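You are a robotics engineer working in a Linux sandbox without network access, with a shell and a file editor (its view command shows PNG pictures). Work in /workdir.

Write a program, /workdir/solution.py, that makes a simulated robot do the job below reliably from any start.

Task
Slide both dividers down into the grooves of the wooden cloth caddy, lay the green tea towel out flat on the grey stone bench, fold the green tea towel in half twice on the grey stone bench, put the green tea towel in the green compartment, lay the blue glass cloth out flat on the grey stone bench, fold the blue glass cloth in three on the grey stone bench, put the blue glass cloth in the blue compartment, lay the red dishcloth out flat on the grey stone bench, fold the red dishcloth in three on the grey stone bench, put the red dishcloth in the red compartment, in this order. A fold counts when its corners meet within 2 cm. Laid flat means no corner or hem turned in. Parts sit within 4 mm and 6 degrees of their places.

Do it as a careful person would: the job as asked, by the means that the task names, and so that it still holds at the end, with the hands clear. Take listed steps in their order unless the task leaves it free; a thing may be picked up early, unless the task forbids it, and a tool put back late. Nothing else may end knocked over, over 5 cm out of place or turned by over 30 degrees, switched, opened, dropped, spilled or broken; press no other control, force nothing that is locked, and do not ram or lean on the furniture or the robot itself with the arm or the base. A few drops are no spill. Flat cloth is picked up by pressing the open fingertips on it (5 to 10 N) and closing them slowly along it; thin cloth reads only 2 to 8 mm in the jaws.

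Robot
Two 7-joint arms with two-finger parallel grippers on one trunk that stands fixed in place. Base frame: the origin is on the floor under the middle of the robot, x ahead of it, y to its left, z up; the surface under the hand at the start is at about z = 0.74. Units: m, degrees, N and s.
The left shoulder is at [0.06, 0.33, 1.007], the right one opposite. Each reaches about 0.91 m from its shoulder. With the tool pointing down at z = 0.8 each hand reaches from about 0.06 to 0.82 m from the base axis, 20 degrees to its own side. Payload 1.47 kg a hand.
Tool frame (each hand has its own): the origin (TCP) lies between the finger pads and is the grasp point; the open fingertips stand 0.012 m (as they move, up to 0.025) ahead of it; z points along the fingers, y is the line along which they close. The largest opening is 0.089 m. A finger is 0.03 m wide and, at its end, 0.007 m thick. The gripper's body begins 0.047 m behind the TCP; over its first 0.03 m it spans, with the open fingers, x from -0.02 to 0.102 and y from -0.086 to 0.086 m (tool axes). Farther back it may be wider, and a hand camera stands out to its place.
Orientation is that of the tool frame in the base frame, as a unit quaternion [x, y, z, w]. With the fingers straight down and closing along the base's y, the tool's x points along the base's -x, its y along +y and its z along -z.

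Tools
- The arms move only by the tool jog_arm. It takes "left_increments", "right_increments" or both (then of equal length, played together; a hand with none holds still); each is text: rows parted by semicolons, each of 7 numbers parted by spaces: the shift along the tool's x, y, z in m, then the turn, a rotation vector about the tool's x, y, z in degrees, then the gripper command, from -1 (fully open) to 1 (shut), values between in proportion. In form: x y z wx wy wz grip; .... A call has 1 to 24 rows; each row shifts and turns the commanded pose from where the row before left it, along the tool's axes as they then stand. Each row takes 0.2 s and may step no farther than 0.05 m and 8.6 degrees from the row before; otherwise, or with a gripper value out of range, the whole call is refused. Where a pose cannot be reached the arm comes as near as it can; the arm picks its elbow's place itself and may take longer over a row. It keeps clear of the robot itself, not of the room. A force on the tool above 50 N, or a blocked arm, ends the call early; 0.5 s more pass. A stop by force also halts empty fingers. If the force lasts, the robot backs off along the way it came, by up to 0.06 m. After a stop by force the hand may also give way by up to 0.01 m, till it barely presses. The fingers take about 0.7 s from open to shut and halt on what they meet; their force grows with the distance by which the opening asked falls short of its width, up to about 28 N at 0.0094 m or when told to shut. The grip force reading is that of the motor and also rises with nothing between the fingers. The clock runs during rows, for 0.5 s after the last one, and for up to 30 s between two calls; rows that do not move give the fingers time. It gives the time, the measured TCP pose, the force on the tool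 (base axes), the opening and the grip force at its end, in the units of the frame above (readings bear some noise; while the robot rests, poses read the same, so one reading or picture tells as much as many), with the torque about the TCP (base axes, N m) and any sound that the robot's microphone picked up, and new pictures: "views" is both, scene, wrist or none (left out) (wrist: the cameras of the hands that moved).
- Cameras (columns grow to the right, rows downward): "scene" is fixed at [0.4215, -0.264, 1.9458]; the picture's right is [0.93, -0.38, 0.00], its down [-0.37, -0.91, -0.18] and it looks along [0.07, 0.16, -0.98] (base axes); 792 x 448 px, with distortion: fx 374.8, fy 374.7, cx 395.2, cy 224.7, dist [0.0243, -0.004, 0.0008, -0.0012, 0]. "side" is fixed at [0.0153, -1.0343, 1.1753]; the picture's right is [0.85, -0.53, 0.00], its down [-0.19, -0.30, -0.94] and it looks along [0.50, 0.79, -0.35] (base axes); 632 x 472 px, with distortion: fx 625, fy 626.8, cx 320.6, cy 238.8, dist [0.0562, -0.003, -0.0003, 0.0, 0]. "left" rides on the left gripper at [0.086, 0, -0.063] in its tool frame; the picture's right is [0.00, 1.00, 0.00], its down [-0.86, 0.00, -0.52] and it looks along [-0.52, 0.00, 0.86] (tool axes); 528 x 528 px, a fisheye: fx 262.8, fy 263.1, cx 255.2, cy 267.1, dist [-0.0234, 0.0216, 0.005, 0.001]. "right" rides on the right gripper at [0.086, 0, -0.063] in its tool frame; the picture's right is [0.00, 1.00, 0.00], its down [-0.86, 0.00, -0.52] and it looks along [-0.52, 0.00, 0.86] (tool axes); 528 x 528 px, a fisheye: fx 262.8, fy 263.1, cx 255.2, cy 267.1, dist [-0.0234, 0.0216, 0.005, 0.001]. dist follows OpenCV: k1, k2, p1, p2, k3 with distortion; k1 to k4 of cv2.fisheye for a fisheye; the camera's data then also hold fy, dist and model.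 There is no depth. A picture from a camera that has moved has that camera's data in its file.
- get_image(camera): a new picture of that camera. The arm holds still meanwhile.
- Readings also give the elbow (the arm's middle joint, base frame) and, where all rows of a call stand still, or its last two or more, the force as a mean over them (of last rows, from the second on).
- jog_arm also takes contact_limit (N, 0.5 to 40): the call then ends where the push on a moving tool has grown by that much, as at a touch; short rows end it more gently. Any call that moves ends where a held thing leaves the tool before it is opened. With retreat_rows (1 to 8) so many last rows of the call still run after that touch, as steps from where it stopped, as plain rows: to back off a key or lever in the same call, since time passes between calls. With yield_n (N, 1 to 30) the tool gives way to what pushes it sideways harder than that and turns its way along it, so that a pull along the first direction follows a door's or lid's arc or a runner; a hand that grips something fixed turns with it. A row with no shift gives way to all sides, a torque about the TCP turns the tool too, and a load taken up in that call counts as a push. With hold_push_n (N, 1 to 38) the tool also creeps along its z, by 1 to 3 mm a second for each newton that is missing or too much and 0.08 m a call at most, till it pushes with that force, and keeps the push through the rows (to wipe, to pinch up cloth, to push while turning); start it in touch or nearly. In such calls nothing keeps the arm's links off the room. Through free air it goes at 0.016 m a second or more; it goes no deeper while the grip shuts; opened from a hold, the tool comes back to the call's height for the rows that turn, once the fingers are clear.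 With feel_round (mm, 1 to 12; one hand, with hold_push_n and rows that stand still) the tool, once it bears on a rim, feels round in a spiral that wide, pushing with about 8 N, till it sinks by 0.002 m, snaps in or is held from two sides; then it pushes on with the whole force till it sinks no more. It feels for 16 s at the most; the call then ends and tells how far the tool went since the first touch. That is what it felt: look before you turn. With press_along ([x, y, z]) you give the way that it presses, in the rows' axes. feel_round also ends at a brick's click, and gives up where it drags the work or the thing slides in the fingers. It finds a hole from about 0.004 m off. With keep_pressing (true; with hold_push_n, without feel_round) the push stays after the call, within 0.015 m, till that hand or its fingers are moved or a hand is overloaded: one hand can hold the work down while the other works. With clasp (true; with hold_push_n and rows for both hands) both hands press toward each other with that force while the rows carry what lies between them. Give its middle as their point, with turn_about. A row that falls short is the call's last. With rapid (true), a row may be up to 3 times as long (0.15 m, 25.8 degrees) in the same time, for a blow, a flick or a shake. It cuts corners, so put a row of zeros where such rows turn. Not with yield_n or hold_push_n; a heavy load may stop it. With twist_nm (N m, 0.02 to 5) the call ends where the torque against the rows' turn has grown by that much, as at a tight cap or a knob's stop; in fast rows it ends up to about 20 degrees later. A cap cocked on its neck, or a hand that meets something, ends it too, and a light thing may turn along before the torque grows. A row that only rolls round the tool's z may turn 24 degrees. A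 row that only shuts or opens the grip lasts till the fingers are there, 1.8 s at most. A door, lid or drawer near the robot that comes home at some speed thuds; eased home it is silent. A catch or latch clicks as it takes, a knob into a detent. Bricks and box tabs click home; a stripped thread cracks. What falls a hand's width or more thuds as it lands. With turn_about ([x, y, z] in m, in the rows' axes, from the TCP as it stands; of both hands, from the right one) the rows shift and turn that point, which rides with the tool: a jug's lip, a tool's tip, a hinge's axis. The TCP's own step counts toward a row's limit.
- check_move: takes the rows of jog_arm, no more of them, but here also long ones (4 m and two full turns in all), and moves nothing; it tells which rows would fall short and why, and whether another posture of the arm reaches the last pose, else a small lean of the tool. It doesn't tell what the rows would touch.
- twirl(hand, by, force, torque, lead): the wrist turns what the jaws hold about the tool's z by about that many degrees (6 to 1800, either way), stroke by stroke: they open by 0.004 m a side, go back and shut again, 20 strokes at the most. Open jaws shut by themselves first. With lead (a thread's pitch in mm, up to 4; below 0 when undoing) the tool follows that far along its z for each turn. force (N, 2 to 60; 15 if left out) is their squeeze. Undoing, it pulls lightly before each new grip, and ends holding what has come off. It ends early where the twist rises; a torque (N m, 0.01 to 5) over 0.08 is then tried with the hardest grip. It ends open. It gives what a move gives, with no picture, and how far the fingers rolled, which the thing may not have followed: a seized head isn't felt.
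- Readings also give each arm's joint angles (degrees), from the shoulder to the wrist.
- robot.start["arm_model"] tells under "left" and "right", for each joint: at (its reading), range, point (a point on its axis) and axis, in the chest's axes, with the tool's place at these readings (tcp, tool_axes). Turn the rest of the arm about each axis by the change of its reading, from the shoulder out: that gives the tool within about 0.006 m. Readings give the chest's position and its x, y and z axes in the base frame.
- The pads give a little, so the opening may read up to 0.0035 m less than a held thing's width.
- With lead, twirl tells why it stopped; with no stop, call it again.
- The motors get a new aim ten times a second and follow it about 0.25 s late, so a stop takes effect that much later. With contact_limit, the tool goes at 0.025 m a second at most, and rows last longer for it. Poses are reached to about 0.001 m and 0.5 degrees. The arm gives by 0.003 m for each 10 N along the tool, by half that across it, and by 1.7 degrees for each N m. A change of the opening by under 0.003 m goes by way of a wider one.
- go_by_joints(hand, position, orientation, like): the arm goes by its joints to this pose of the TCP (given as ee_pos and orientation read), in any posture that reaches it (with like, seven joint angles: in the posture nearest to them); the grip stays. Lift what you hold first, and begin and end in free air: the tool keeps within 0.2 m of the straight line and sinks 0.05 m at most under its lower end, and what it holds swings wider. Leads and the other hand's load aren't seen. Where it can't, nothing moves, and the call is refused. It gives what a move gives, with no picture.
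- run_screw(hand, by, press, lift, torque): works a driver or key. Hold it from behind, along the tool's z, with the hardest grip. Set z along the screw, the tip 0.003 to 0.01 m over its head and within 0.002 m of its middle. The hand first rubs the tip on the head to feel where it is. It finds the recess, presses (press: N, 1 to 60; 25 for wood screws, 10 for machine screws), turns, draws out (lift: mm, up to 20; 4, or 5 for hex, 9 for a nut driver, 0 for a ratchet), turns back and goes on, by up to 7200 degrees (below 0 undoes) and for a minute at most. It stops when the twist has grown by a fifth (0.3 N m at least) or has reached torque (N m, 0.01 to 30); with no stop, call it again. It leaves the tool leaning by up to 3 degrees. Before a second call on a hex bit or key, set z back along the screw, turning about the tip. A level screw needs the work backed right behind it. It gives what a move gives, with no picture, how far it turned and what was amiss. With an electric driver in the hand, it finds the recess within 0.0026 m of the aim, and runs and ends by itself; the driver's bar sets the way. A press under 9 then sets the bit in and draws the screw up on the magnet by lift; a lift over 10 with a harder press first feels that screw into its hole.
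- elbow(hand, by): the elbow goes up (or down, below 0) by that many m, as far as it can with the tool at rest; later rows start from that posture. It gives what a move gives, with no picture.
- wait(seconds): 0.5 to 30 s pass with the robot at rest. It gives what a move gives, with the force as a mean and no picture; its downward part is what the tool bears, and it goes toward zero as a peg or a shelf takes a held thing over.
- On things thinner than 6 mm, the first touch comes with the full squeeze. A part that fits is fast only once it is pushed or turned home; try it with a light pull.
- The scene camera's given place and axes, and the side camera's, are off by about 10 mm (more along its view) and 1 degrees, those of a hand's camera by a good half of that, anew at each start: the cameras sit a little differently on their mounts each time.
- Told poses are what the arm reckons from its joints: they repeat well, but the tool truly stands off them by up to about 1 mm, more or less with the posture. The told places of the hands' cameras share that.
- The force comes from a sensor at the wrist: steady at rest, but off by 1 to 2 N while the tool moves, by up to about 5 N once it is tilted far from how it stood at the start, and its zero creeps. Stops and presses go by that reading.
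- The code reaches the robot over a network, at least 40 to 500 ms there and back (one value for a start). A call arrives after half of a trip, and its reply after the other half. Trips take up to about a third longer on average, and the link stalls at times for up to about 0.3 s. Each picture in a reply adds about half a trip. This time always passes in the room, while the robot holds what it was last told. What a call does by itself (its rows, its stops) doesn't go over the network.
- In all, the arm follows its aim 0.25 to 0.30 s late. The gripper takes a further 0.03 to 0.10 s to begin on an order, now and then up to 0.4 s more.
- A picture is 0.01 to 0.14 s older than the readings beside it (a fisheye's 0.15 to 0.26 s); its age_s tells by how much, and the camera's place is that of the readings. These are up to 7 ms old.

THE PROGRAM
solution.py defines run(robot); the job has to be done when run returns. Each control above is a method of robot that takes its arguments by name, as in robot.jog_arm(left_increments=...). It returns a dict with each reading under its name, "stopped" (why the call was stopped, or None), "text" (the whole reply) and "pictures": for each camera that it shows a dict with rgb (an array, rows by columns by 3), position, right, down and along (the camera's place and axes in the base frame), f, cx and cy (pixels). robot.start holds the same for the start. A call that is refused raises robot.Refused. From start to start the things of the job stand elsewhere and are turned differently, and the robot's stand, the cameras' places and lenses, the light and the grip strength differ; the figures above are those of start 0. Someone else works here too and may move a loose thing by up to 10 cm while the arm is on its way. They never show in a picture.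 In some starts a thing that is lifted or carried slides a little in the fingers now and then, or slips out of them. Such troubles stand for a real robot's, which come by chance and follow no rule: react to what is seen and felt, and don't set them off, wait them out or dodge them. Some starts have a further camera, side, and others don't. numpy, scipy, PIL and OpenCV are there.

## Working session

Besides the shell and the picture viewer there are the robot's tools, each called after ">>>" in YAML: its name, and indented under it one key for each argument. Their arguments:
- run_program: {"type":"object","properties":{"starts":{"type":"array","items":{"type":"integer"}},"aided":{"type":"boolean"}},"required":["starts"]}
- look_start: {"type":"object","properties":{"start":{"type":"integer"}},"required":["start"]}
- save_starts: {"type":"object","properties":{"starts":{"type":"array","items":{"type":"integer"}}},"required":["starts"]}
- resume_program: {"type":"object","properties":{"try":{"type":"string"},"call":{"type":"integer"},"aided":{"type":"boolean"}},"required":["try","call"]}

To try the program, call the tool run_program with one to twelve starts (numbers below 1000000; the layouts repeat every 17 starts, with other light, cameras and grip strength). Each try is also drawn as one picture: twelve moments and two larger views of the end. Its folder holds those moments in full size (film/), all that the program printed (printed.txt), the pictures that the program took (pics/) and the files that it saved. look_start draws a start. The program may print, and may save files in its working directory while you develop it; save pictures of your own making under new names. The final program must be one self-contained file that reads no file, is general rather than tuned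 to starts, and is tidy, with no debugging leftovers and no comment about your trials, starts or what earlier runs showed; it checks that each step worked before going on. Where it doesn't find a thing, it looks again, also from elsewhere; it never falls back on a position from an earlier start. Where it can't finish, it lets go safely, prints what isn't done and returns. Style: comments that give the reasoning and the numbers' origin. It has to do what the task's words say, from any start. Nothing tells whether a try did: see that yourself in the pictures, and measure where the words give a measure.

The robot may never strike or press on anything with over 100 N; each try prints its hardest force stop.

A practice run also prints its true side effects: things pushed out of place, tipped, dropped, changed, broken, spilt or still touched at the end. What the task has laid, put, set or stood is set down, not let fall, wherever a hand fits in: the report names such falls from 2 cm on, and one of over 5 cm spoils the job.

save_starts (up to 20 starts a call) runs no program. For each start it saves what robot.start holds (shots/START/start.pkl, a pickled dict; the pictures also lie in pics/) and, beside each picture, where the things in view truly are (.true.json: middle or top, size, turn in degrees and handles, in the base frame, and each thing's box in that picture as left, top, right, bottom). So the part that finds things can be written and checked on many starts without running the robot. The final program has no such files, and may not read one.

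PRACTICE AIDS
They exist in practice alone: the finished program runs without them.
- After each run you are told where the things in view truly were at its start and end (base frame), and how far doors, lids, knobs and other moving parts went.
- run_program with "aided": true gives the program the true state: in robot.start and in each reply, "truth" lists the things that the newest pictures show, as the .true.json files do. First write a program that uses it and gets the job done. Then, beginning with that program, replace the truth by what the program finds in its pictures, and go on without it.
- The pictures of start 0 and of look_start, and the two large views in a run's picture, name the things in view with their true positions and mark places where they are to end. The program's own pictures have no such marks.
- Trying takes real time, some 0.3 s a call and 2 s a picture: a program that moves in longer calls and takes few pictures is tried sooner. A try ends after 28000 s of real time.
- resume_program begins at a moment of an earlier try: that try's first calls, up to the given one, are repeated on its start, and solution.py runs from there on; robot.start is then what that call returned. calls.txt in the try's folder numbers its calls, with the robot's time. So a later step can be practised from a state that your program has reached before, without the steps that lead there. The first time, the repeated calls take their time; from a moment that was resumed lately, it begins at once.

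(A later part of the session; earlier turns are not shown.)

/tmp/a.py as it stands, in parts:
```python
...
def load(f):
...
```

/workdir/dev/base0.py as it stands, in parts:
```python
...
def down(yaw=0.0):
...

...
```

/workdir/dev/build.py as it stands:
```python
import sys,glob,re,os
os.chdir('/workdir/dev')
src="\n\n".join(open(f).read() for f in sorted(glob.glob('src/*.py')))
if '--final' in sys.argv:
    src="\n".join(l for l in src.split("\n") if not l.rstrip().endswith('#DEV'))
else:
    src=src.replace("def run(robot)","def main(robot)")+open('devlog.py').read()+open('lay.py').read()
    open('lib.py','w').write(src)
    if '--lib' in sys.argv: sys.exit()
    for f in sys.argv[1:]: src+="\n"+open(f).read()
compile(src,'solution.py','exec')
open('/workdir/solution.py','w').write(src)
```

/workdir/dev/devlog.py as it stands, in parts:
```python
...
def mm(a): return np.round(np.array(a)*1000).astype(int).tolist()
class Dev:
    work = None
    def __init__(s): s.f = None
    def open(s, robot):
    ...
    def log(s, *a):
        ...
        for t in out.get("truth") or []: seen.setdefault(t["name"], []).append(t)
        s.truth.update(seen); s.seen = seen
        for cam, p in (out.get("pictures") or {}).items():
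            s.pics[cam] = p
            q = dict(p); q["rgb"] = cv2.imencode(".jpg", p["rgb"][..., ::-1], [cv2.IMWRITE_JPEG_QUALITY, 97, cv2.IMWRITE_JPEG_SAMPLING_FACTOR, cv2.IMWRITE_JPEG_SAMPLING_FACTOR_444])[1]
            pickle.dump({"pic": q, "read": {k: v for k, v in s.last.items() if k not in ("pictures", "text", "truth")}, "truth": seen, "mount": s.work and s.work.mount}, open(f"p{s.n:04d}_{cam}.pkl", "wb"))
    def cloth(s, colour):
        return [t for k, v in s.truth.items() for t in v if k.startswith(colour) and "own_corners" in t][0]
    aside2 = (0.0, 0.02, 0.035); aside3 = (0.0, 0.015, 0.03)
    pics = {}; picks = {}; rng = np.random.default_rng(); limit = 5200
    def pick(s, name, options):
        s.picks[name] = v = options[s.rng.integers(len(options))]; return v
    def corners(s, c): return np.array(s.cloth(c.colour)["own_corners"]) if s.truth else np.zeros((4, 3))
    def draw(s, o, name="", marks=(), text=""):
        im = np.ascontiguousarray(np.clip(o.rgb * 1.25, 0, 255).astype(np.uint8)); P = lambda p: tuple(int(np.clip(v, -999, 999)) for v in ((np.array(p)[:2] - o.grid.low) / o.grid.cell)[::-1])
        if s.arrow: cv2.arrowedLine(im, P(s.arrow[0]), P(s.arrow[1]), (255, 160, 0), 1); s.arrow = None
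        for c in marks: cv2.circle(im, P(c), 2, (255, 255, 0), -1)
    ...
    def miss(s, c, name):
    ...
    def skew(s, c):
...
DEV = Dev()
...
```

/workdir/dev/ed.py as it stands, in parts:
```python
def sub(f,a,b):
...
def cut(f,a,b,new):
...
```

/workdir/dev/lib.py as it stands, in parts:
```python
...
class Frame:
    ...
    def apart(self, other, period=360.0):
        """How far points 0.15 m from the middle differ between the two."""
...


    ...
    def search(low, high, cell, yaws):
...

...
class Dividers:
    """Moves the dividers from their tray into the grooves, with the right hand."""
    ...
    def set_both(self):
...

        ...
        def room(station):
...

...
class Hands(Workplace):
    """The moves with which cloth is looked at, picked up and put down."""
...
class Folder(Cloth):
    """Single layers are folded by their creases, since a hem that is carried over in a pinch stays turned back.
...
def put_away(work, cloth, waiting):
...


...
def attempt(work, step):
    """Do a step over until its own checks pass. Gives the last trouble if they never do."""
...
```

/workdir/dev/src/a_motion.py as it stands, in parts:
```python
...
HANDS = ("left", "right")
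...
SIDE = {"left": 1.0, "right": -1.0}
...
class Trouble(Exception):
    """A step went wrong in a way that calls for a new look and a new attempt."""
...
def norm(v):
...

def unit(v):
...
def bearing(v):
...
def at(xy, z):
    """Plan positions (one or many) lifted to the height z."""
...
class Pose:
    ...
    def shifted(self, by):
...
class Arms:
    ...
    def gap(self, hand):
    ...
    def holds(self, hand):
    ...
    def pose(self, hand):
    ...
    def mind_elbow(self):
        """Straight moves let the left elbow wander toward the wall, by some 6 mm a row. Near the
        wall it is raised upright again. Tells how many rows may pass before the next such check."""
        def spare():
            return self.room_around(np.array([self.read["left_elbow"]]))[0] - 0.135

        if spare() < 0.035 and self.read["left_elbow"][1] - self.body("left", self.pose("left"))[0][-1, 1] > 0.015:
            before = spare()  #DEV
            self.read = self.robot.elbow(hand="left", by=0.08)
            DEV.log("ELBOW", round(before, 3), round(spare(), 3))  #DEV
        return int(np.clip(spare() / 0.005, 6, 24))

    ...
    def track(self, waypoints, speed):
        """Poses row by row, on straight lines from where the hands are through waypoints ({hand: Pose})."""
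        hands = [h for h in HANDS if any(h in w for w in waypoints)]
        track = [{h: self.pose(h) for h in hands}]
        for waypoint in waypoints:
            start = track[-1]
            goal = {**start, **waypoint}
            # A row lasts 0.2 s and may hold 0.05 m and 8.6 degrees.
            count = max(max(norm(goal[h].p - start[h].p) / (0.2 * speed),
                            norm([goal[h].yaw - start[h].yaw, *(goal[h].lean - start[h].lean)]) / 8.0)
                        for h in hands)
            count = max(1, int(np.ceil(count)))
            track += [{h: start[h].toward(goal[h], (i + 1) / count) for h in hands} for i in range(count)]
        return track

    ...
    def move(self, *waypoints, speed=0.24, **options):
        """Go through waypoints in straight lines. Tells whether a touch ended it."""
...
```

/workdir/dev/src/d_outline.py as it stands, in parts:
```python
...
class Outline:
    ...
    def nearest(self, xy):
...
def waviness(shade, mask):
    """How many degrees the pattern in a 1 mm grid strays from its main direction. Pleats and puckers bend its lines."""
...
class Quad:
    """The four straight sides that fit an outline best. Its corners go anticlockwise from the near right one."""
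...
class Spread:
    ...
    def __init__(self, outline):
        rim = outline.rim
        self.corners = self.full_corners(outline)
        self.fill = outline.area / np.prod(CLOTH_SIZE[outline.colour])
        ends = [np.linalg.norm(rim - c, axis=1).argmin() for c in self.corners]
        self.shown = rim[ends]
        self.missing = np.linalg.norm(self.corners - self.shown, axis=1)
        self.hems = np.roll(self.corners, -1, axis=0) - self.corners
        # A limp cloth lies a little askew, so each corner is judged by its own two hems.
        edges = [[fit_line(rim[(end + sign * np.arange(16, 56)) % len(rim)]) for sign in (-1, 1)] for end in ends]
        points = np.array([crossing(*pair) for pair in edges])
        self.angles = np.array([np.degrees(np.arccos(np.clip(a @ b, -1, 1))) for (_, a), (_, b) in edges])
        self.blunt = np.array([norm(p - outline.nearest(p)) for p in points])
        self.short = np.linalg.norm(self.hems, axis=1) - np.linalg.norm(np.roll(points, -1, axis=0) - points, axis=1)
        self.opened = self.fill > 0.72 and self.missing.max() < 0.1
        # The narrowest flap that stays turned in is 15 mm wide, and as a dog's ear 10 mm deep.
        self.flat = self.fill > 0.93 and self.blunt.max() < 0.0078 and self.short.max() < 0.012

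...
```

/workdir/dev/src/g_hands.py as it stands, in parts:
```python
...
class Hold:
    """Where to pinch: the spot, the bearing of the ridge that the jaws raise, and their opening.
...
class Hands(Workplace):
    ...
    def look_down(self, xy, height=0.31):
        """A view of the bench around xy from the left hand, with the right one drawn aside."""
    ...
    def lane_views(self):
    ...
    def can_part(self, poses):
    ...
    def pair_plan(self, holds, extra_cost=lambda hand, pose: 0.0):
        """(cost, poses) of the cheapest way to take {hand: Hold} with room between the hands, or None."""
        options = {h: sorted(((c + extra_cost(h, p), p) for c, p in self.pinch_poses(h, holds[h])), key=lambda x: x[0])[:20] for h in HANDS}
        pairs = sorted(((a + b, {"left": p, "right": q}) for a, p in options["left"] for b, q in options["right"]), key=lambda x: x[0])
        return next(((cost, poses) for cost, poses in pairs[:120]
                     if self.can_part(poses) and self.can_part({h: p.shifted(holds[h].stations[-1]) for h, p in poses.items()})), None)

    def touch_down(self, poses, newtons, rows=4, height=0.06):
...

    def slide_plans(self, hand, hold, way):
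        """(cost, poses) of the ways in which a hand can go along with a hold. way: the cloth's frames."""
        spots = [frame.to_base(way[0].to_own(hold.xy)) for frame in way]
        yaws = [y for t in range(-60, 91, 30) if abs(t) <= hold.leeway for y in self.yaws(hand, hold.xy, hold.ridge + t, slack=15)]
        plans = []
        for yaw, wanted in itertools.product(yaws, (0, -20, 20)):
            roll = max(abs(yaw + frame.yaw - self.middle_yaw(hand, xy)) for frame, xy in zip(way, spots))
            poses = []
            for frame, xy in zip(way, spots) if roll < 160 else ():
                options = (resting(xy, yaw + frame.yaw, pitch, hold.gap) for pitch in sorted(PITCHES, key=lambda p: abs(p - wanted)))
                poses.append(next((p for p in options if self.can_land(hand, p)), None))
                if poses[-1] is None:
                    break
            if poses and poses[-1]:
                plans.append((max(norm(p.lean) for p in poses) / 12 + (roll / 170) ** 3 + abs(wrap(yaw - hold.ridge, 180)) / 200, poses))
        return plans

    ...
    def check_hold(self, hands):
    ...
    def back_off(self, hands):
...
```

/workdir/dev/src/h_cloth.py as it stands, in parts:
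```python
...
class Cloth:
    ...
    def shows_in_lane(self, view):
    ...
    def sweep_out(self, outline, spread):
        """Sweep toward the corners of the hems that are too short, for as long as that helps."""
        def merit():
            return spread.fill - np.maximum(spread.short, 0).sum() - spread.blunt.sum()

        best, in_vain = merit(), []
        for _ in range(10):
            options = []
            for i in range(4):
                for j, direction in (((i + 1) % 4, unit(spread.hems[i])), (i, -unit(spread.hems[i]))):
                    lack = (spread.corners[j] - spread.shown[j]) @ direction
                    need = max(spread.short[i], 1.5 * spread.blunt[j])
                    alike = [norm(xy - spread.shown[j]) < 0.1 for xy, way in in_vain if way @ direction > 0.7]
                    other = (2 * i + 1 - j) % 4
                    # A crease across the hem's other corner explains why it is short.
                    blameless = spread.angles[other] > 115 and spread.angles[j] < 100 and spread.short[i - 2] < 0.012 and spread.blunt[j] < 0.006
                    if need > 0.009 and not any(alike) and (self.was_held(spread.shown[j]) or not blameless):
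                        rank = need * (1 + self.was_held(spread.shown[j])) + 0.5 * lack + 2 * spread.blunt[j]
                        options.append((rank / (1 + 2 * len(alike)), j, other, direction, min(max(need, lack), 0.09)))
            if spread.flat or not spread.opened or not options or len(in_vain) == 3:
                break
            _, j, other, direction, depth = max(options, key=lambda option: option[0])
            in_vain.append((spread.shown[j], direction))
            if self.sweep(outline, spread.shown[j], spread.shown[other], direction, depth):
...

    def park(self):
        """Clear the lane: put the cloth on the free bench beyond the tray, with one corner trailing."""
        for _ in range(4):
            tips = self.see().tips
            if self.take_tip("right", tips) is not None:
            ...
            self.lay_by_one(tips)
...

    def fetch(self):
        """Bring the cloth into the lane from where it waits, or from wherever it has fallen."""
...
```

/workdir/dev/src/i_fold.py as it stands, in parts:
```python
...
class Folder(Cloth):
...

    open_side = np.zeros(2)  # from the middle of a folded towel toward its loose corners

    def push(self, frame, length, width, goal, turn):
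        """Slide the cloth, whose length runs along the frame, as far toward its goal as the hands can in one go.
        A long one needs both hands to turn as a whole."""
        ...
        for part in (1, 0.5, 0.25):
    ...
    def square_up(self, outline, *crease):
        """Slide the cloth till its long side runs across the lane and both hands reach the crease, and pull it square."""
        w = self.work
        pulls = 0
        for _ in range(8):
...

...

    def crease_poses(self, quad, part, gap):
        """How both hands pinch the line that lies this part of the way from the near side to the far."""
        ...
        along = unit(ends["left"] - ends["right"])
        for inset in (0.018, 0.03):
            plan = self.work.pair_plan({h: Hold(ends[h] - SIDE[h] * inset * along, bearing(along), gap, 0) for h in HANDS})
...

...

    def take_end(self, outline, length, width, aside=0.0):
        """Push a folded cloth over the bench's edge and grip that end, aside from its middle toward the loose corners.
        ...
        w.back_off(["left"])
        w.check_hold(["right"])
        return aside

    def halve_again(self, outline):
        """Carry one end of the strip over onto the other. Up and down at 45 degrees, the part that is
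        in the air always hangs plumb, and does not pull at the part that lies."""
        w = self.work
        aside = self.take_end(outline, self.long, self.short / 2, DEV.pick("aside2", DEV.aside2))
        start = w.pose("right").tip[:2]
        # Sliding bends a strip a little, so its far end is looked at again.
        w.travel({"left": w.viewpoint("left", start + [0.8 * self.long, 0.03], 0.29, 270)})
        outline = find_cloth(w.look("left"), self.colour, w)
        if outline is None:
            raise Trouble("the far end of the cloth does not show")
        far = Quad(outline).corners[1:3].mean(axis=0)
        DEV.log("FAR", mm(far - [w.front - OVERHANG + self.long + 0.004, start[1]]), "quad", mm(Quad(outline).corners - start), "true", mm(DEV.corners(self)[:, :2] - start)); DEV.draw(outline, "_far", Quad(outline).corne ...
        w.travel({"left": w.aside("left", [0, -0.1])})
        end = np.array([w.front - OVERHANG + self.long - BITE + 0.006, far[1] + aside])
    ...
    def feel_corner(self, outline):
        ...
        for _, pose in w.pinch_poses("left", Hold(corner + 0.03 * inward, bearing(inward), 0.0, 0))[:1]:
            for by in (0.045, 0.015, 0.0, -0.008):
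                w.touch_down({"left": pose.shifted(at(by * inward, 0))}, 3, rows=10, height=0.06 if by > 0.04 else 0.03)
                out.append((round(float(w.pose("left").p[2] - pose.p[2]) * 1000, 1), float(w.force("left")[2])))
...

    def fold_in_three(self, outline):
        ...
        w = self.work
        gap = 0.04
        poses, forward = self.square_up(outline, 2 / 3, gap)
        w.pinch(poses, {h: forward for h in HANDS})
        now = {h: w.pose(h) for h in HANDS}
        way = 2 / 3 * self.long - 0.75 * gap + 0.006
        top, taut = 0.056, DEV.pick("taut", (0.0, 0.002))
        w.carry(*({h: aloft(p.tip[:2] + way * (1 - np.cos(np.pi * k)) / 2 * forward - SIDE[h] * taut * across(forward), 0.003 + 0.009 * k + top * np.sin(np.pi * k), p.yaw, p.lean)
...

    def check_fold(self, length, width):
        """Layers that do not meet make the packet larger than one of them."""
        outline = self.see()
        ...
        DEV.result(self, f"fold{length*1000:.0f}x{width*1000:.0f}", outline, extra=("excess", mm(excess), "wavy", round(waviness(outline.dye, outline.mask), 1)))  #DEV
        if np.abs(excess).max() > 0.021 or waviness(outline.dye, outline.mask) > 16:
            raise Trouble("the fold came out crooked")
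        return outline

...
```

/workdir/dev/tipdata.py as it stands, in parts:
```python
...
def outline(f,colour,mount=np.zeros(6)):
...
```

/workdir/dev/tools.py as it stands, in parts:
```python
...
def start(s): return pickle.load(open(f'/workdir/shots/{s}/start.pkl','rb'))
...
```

View /tmp/m.png

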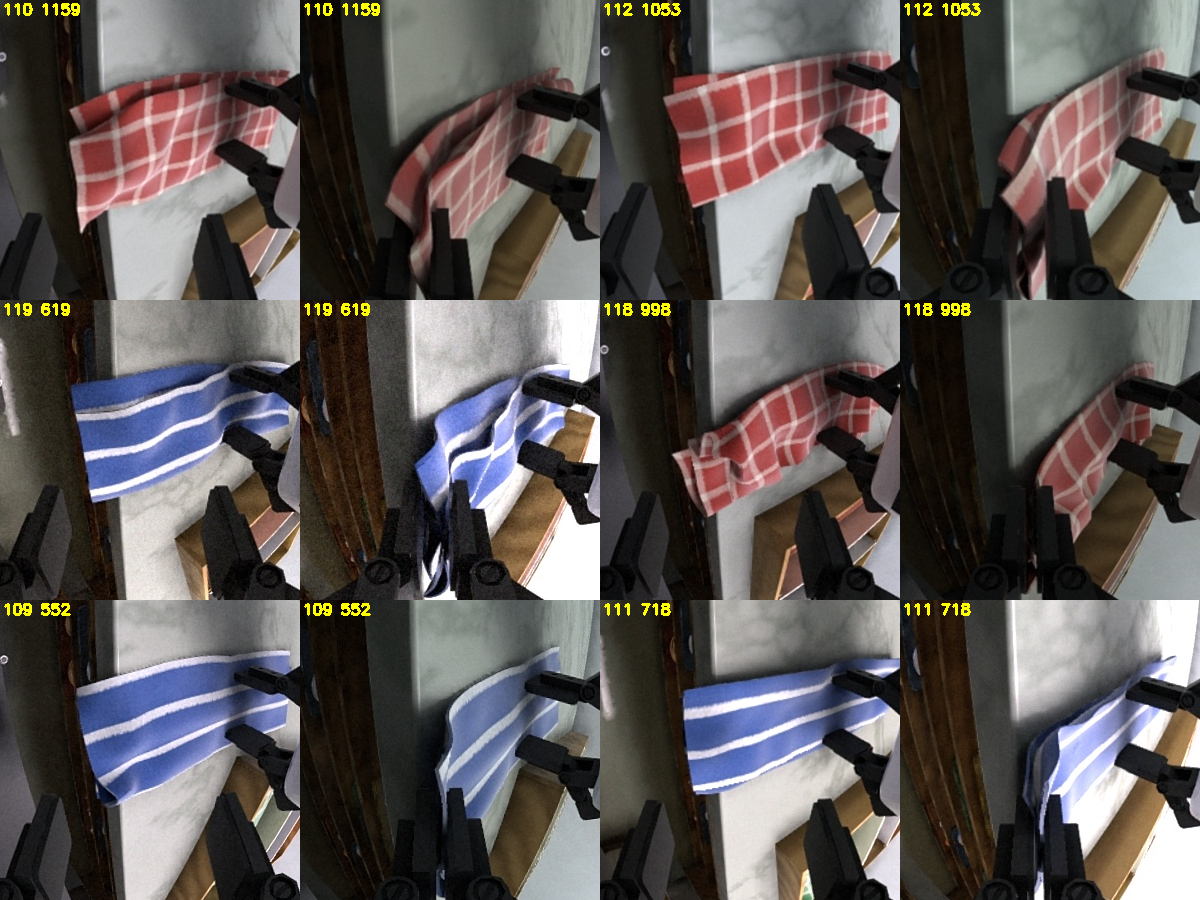

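```bash
cd /workdir/dev; python3 - <<'E'
from ed import sub,cut
# motion
sub('a_motion.py','''            # A row lasts 0.2 s and may hold 0.05 m and 8.6 degrees.
            count = max(max(norm(goal[h].p - start[h].p) / (0.2 * speed),
                            norm([goal[h].yaw - start[h].yaw, *(goal[h].lean - start[h].lean)]) / 8.0)
                        for h in hands)
''','''            # A row lasts 0.2 s and may hold 0.05 m and 8.6 degrees. In a leaning hand, yaw and lean partly add up.
            count = max(max(norm(goal[h].p - start[h].p) / (0.2 * speed),
                            norm([goal[h].yaw - start[h].yaw, *(goal[h].lean - start[h].lean)]) / (8.2 - norm(goal[h].lean) / 40))
                        for h in hands)
''')
sub('a_motion.py',"by some 6 mm a row","by up to 8 mm a row")
sub('a_motion.py',"spare() / 0.005, 6, 24","spare() / 0.009, 6, 24")
sub('a_motion.py',"if spare() < 0.035 and","if spare() < 0.05 and")
sub('d_outline.py',"self.fill > 0.93 and","self.fill > 0.962 and")
# hands
sub('g_hands.py','''                     if self.can_part(poses) and self.can_part({h: p.shifted(holds[h].stations[-1]) for h, p in poses.items()})), None)''',
'''                     if all(self.can_part({h: p.shifted(part * holds[h].stations[-1]) for h, p in poses.items()})
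                            for part in (0, 1, 0.3, 0.6))), None)''')
sub('g_hands.py','''    def slide_plans(self''','''    def draw_apart(self, spots, by, newtons):
        """Bear on two spots of cloth and draw them apart. Tells whether the hands had room."""
        spots = sorted(spots, key=lambda spot: -spot[1])
        along = unit(spots[0] - spots[1])
        way = {h: SIDE[h] * by / 2 * along for h in HANDS}
        plan = self.pair_plan({h: Hold(spot, bearing(along), 0.015, 90, way=way[h]) for h, spot in zip(HANDS, spots)})
        if plan:
            self.touch_down(plan[1], newtons)
            self.move(*[{h: self.pose(h).shifted(at(way[h], 0)) for h in HANDS}] * 2, speed=0.02, hold_push_n=newtons)
            self.back_off(HANDS)
        return bool(plan)

    def slide_plans(self''')
cut('i_fold.py','''        w = self.work
        ends = sorted(quad.corners[quad.diag''','''    def crease_poses''','''        a, b = quad.corners[quad.diagonals.argmin()::2]
        DEV.log("UNSKEW", mm(np.diff(quad.diagonals)), "true", DEV.skew(self))  #DEV
        return any(self.work.draw_apart([a + inset * unit(b - a), b + inset * unit(a - b)], np.ptp(quad.diagonals) / 2 + 0.002, 5)
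                   for inset in (0.035, 0.06))

''')
sub('h_cloth.py','''    def park(self):''','''    def unhook(self, other):
        """Part two cloths that cling together, by drawing on either side of where they meet."""
        view = self.work.look_down((self.place + other.place) / 2, 0.36)
        outlines = [cloth.shows_in_lane(view) for cloth in (self, other)]
        if not all(outlines):
            return
        joint = outlines[0].nearest(outlines[1].nearest(outlines[0].centre))
        for reaches in itertools.product((0.07, 0.12, 0.03), repeat=2):
            spots = [joint + reach * unit(o.centre - joint) for o, reach in zip(outlines, reaches)]
            spots = [o.inside[np.linalg.norm(o.inside - spot, axis=1).argsort()[:30]].mean(axis=0) for o, spot in zip(outlines, spots)]
            if self.work.draw_apart(spots, 0.07, 14):
                DEV.log("UNHOOK", joint, spots)  #DEV
                return

    def park(self):''')
sub('j_job.py','''    for _ in range(10):
        views = work.lane_views()
        present = [c for c in (cloth, *waiting) if any(c.shows_in_lane(view) for view in views)]
        if present == [cloth]:
            return
        if present:
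            present[-1].park()
        else:
            cloth.fetch()
''','''    fetched = False
    for _ in range(12):
        views = work.lane_views()
        present = [c for c in (cloth, *waiting) if any(c.shows_in_lane(view) for view in views)]
        if present == [cloth]:
            return
        if fetched and len(present) > 1:
            present[0].unhook(present[-1])
        if present:
            present[-1].park()
        else:
            cloth.fetch()
        fetched = not present
''')
# folds
sub('i_fold.py','''    def take_end(self, outline, length, width, aside=0.0):''','''    def take_end(self, outline, length, width, aside=0.0):''')
sub('i_fold.py','''        w.check_hold(["right"])
        return aside
''','''        w.check_hold(["right"])
        # Smooth layers read 1.1 mm and 0.87 mm for each. Less is a missed layer, more a pucker.
        if abs((w.gap("right") - 0.0011) / 0.00087 - self.long * self.short / (length * width)) > 0.65 * self.slack():
            DEV.log("GRIP BAD")  #DEV
            if DEV.strict:  #DEV
                self.reject("the layers do not lie smoothly between the fingers")
        return aside

    def slack(self):
        """The checks begin stricter than the task, since an outline understates how far hidden corners miss.
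        They ease a little with each fold that they have turned down."""
        return min(1 + 0.08 * self.rejected, 1.4)

    def reject(self, why):
        self.rejected += 1
        raise Trouble(why)
''')
sub('i_fold.py','''toward its loose corners

''','''toward its loose corners
    rejected = 0

''')
sub('i_fold.py','''        if np.abs(excess).max() > 0.021 or waviness(outline.dye, outline.mask) > 16:
            raise Trouble("the fold came out crooked")
''','''        taper = np.abs(np.subtract(*Quad(outline).lengths.reshape(2, 2))).max()
        if max(np.abs(excess).max() / 0.021, taper / 0.0145, waviness(outline.dye, outline.mask) / 16) > self.slack():
            self.reject("the fold came out crooked")
''')
sub('i_fold.py','''make the packet larger than one of them."""''','''make the packet larger than one of them, or its opposite sides unlike."""''')
sub('i_fold.py','''        gap = 0.04
        poses, forward = self.square_up(outline, 2 / 3, gap)''','''        part, gap = 0.68, 0.04
        poses, forward = self.square_up(outline, part, gap)''')
sub('i_fold.py',"way = 2 / 3 * self.long - 0.75","way = part * self.long - 0.75")
sub('i_fold.py','top, taut = 0.056, DEV.pick("taut", (0.0, 0.002))','top, taut = 0.058, 0.002')
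sub('i_fold.py','for inset in (0.018, 0.03):','for inset in (DEV.pick("inset", (0.018, 0.032)), 0.018, 0.03):')
E
sed -i 's/aside2 = (0.0, 0.02, 0.035); aside3 = (0.0, 0.015, 0.03)/strict = True; aside2 = (0.0, 0.008); aside3 = (0.01, 0.018)/' devlog.py
sed -i 's/for by in (0.045, 0.015, 0.0, -0.008):/for by in (0.0, 0.045, -0.008):/; s/height=0.06 if by > 0.04 else 0.03/height=0.06 if by == 0 else 0.03/' src/i_fold.py
grep -h "RESULT.*fold23" ../runs/03[69]_start*/log.txt | python3 -c "
import sys,re
for l in sys.stdin:
    m=re.search(r'(\[[^\]]*\]) z .* len (\[[^\]]*\])',l); a=eval(m[2]); print(abs(a[0]-a[2]),abs(a[1]-a[3]),m[1].replace(' ',''),end=' | ')"; cat dry.sh; grep -n "scoop\|finger_gap" fake*.py | head
```

```text
4 13 [49,77,9,7] | 6 7 [96,105,5,1] | 17 12 [112,91,8,6] | 19 35 [70,80,30,21] | 9 2 [63,70,8,0] | 8 0 [95,65,12,9] | 16 3 [75,68,5,-7] | 5 27 [67,75,27,21] | 13 1 [65,75,6,7] | 5 16 [66,82,14,12] | 19 15 [67,69,10,7] | 19 11 [68,103,16,8] | 13 6 [74,75,4,3] | 2 2 [75,69,9,6] | 7 6 [96,60,-3,25] | 10 2 [59,65,14,5] | 6 3 [78,69,4,-1] | 0 2 [70,68,7,-2] | 21 4 [73,68,14,4] | 30 16 [89,107,1,-4] | 0 11 [91,91,-1,2] | 4 6 [73,85,1,-2] | 16 9 [93,80,-17,14] | 0 10 [89,90,4,1] | 8 6 [62,73,13,12] | 6 20 [46,62,21,15] | 7 11 [96,83,3,7] | 1 1 [82,69,12,-5] | 3 9 [66,70,3,2] | 12 6 [89,87,6,14] | 3 7 [73,65,-3,1] | 0 11 [96,95,1,-7] | 2 0 [75,72,5,9] | 22 7 [90,68,6,0] | 9 8 [90,77,4,18] | 3 2 [73,74,-5,7] | 21 1 [103,78,8,11] | 20 1 [67,61,-3,5] | 0 7 [67,61,7,8] | 4 5 [64,63,-11,4] | 17 4 [50,63,28,13] | 1 5 [77,84,-3,-5] | 37 4 [63,71,-2,-2] | 5 4 [74,71,9,12] | #!/bin/bash
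# dry.sh layouts...   (uses a copy of the full dev build)
python3 build.py --lib; cp lib.py /tmp/drysol.py; for L in "$@"; do echo $L; done | OMP_NUM_THREADS=1 xargs -P2 -I{} sh -c 'python3 fake2.py {} >/dev/null'
for L in "$@"; do echo "== $L stowed $(grep -c 'RESULT stowed' /tmp/fk$L/log.txt)"; grep -E "TROUBLE|Error|NO ROOM|SWEEP none" /tmp/fk$L/log.txt | grep -v AssertionError | cut -c1-150 | sort | uniq -c | sort -rn | head -4; done
fake.py:34:                s.r[h+'_finger_gap']=max(s.least,(1-v[6])*.0445)
```

```bash
cd /workdir/dev; python3 - <<'E'
import pickle,glob
f=sorted(glob.glob('../runs/039_start115/p0000*.pkl'))[0]; print(pickle.load(open(f,'rb'))['read']['left_ee_pos'])
E
sed -i 's/^    def __init__(s): s.f = None/    def __init__(s): s.f = None/' devlog.py; grep -n "DEV\." fake2.py | head -5; sed -i '0,/^from /s//from /' fake2.py; cat fake2.py | head -40
```

```text
[0.4054, 0.2238, 1.0582]
"""dry run with made-up cloth shapes: python3 fake2.py LAYOUT"""
import sys,os,types,time,numpy as np,cv2
from fake import Fake
import tools
L=int(sys.argv[1]); T=tools.truth(L); g=lambda t:list(t.get('centre') or t.get('middle') or t.get('top'))[:2]
os.makedirs(f'/tmp/fk{L}',exist_ok=True); os.chdir(f'/tmp/fk{L}'); time.sleep=lambda t:0
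M=types.ModuleType('m'); exec(compile(open('/tmp/drysol.py').read(),'/tmp/drysol.py','exec'),M.__dict__)
WALL=dict(zip(range(17),[.544,.544,.544,.544,.594,.594,.494,.544,.544,.544,.544,.494,.494,.594,.494,.494,.544]))
def survey(w):
    c=T['wooden cloth caddy'][0]; w.caddy=M.Frame(*g(c),c[[x for x in c if 'turn' in x or 'yaw' in x][0]]); f=g(T['grey stone bench'][0])[0]-.282
    for h in M.HANDS: w.swing(h,w.rest(h))
    w.front,w.back,w.left_wall=f+.003,f+.554,WALL[L]-.008
M.Workplace.survey=survey
class V:
    def __init__(s,poly,col): s.poly,s.col,s.position=np.array(poly),col,np.array([.5,.2,1.1])
    def sees(s,p): return np.ones(p.shape[:-1],bool)
    def sample(s,p):
        im=np.full(p.shape,120,np.uint8); cv2.fillPoly(im,[np.round((s.poly-p[0,0,:2])*1000).astype(np.int32)[:,::-1].copy()],s.col); return im.astype(np.float32)
def rect(c,a,b,yaw): return M.Frame(*c,yaw).to_base(M.CORNERS*[a/2,b/2])
rng=np.random.default_rng(int(sys.argv[2]) if len(sys.argv)>2 else 0)
def see(c):
    w=c.work
    if c.place is None: c.place=np.array([.5,.3])
    w.look_down(c.place); fr=sys._getframe(1); caller=fr.f_code.co_name; v=fr.f_locals
    c.k=getattr(c,'k',-1)+1 if caller in('lay_flat','park','sweep_out') else 0
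    if caller in('lay_flat','park','sweep_out'):
        if c.k==0: P=np.array(g([v for k,v in T.items() if k.startswith(c.colour) and 'comp' not in k][0][0]))+[[-.06,-.07],[.05,-.03],[.06,.03],[0,.06],[-.05,.03]]
        elif c.k==1: P=c.place+np.array([[-.14,-.08],[0,-.11],[.14,.07],[-.08,.07]])
        else:
            P=rect(c.place,c.short,c.long,rng.uniform(-15,15) if c.k<4 else rng.uniform(-90,90))
            if c.k<4: P=np.roll(P,rng.integers(4),axis=0); P=np.vstack([P[0]+.03*M.unit(P[3]-P[0]),P[0]+.03*M.unit(P[1]-P[0]),P[1:]])
    elif caller=='square_up': P=rect(c.place,c.short,c.long,3)
    elif caller=='push': P=rect(c.place,v['length'],v['width'],v['frame'].yaw+v['part']*v['turn'])
    else: P=rect(c.place,v['length'],v['width'],rng.uniform(-3,3)+90*(v['length']>.2))
    if len(P)==4 and np.ptp(P,axis=0).min()>.2 and caller!='square_up': P=P+np.outer(P[:,0]-P[:,0].mean(),[0,rng.choice([-.05,.05])])
    o=M.Outline(V(P,{'red':(160,50,50),'green':(50,130,60),'blue':(50,70,160)}[c.colour]),c.colour,np.array(P),lambda g:True); c.place=o.centre; return o
def clear_lane(w,c,others):
    w.lane_views()
    if not hasattr(c,'k'): [o.park() for o in others]
    else: c.fetch(); c.k=0
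```

```bash
cd /workdir/dev; sed -i 's/^WALL=dict/M.Folder.reject=lambda s,why:None\nWALL=dict/' fake2.py; cat > x15.py <<'E'
def main(robot):
    p=np.array(robot.start["left_ee_pos"]); hooked=norm(p-[0.4054,0.2238,1.0582])<0.0005
    k=int(round(p.sum()*1e4))%12; first="blue" if hooked or k==0 else "red" if k<4 else "green"
    w=DEV.work=Hands(robot); DEV.limit=2300; DEV.strict=first!="green"
    order=[first]+[c for c in ("green","blue","red") if c!=first]
    cloths=[Folder(w,c,y) for c,y in zip(order,(-0.8,-0.8,-1.0))]
    attempt(w,w.survey); attempt(w,lambda:Dividers(w).set_both())
    while time.time()-DEV.t0<(1700 if first=="green" else 2100):
        if attempt(w,lambda:put_away(w,cloths[0],cloths[1:])): break
E
time ./dry.sh 0 6; python3 build.py x15.py
```

```text
== 0 stowed 3
== 6 stowed 3
real	0m29.268s
user	0m49.858s
sys	0m0.421s
```

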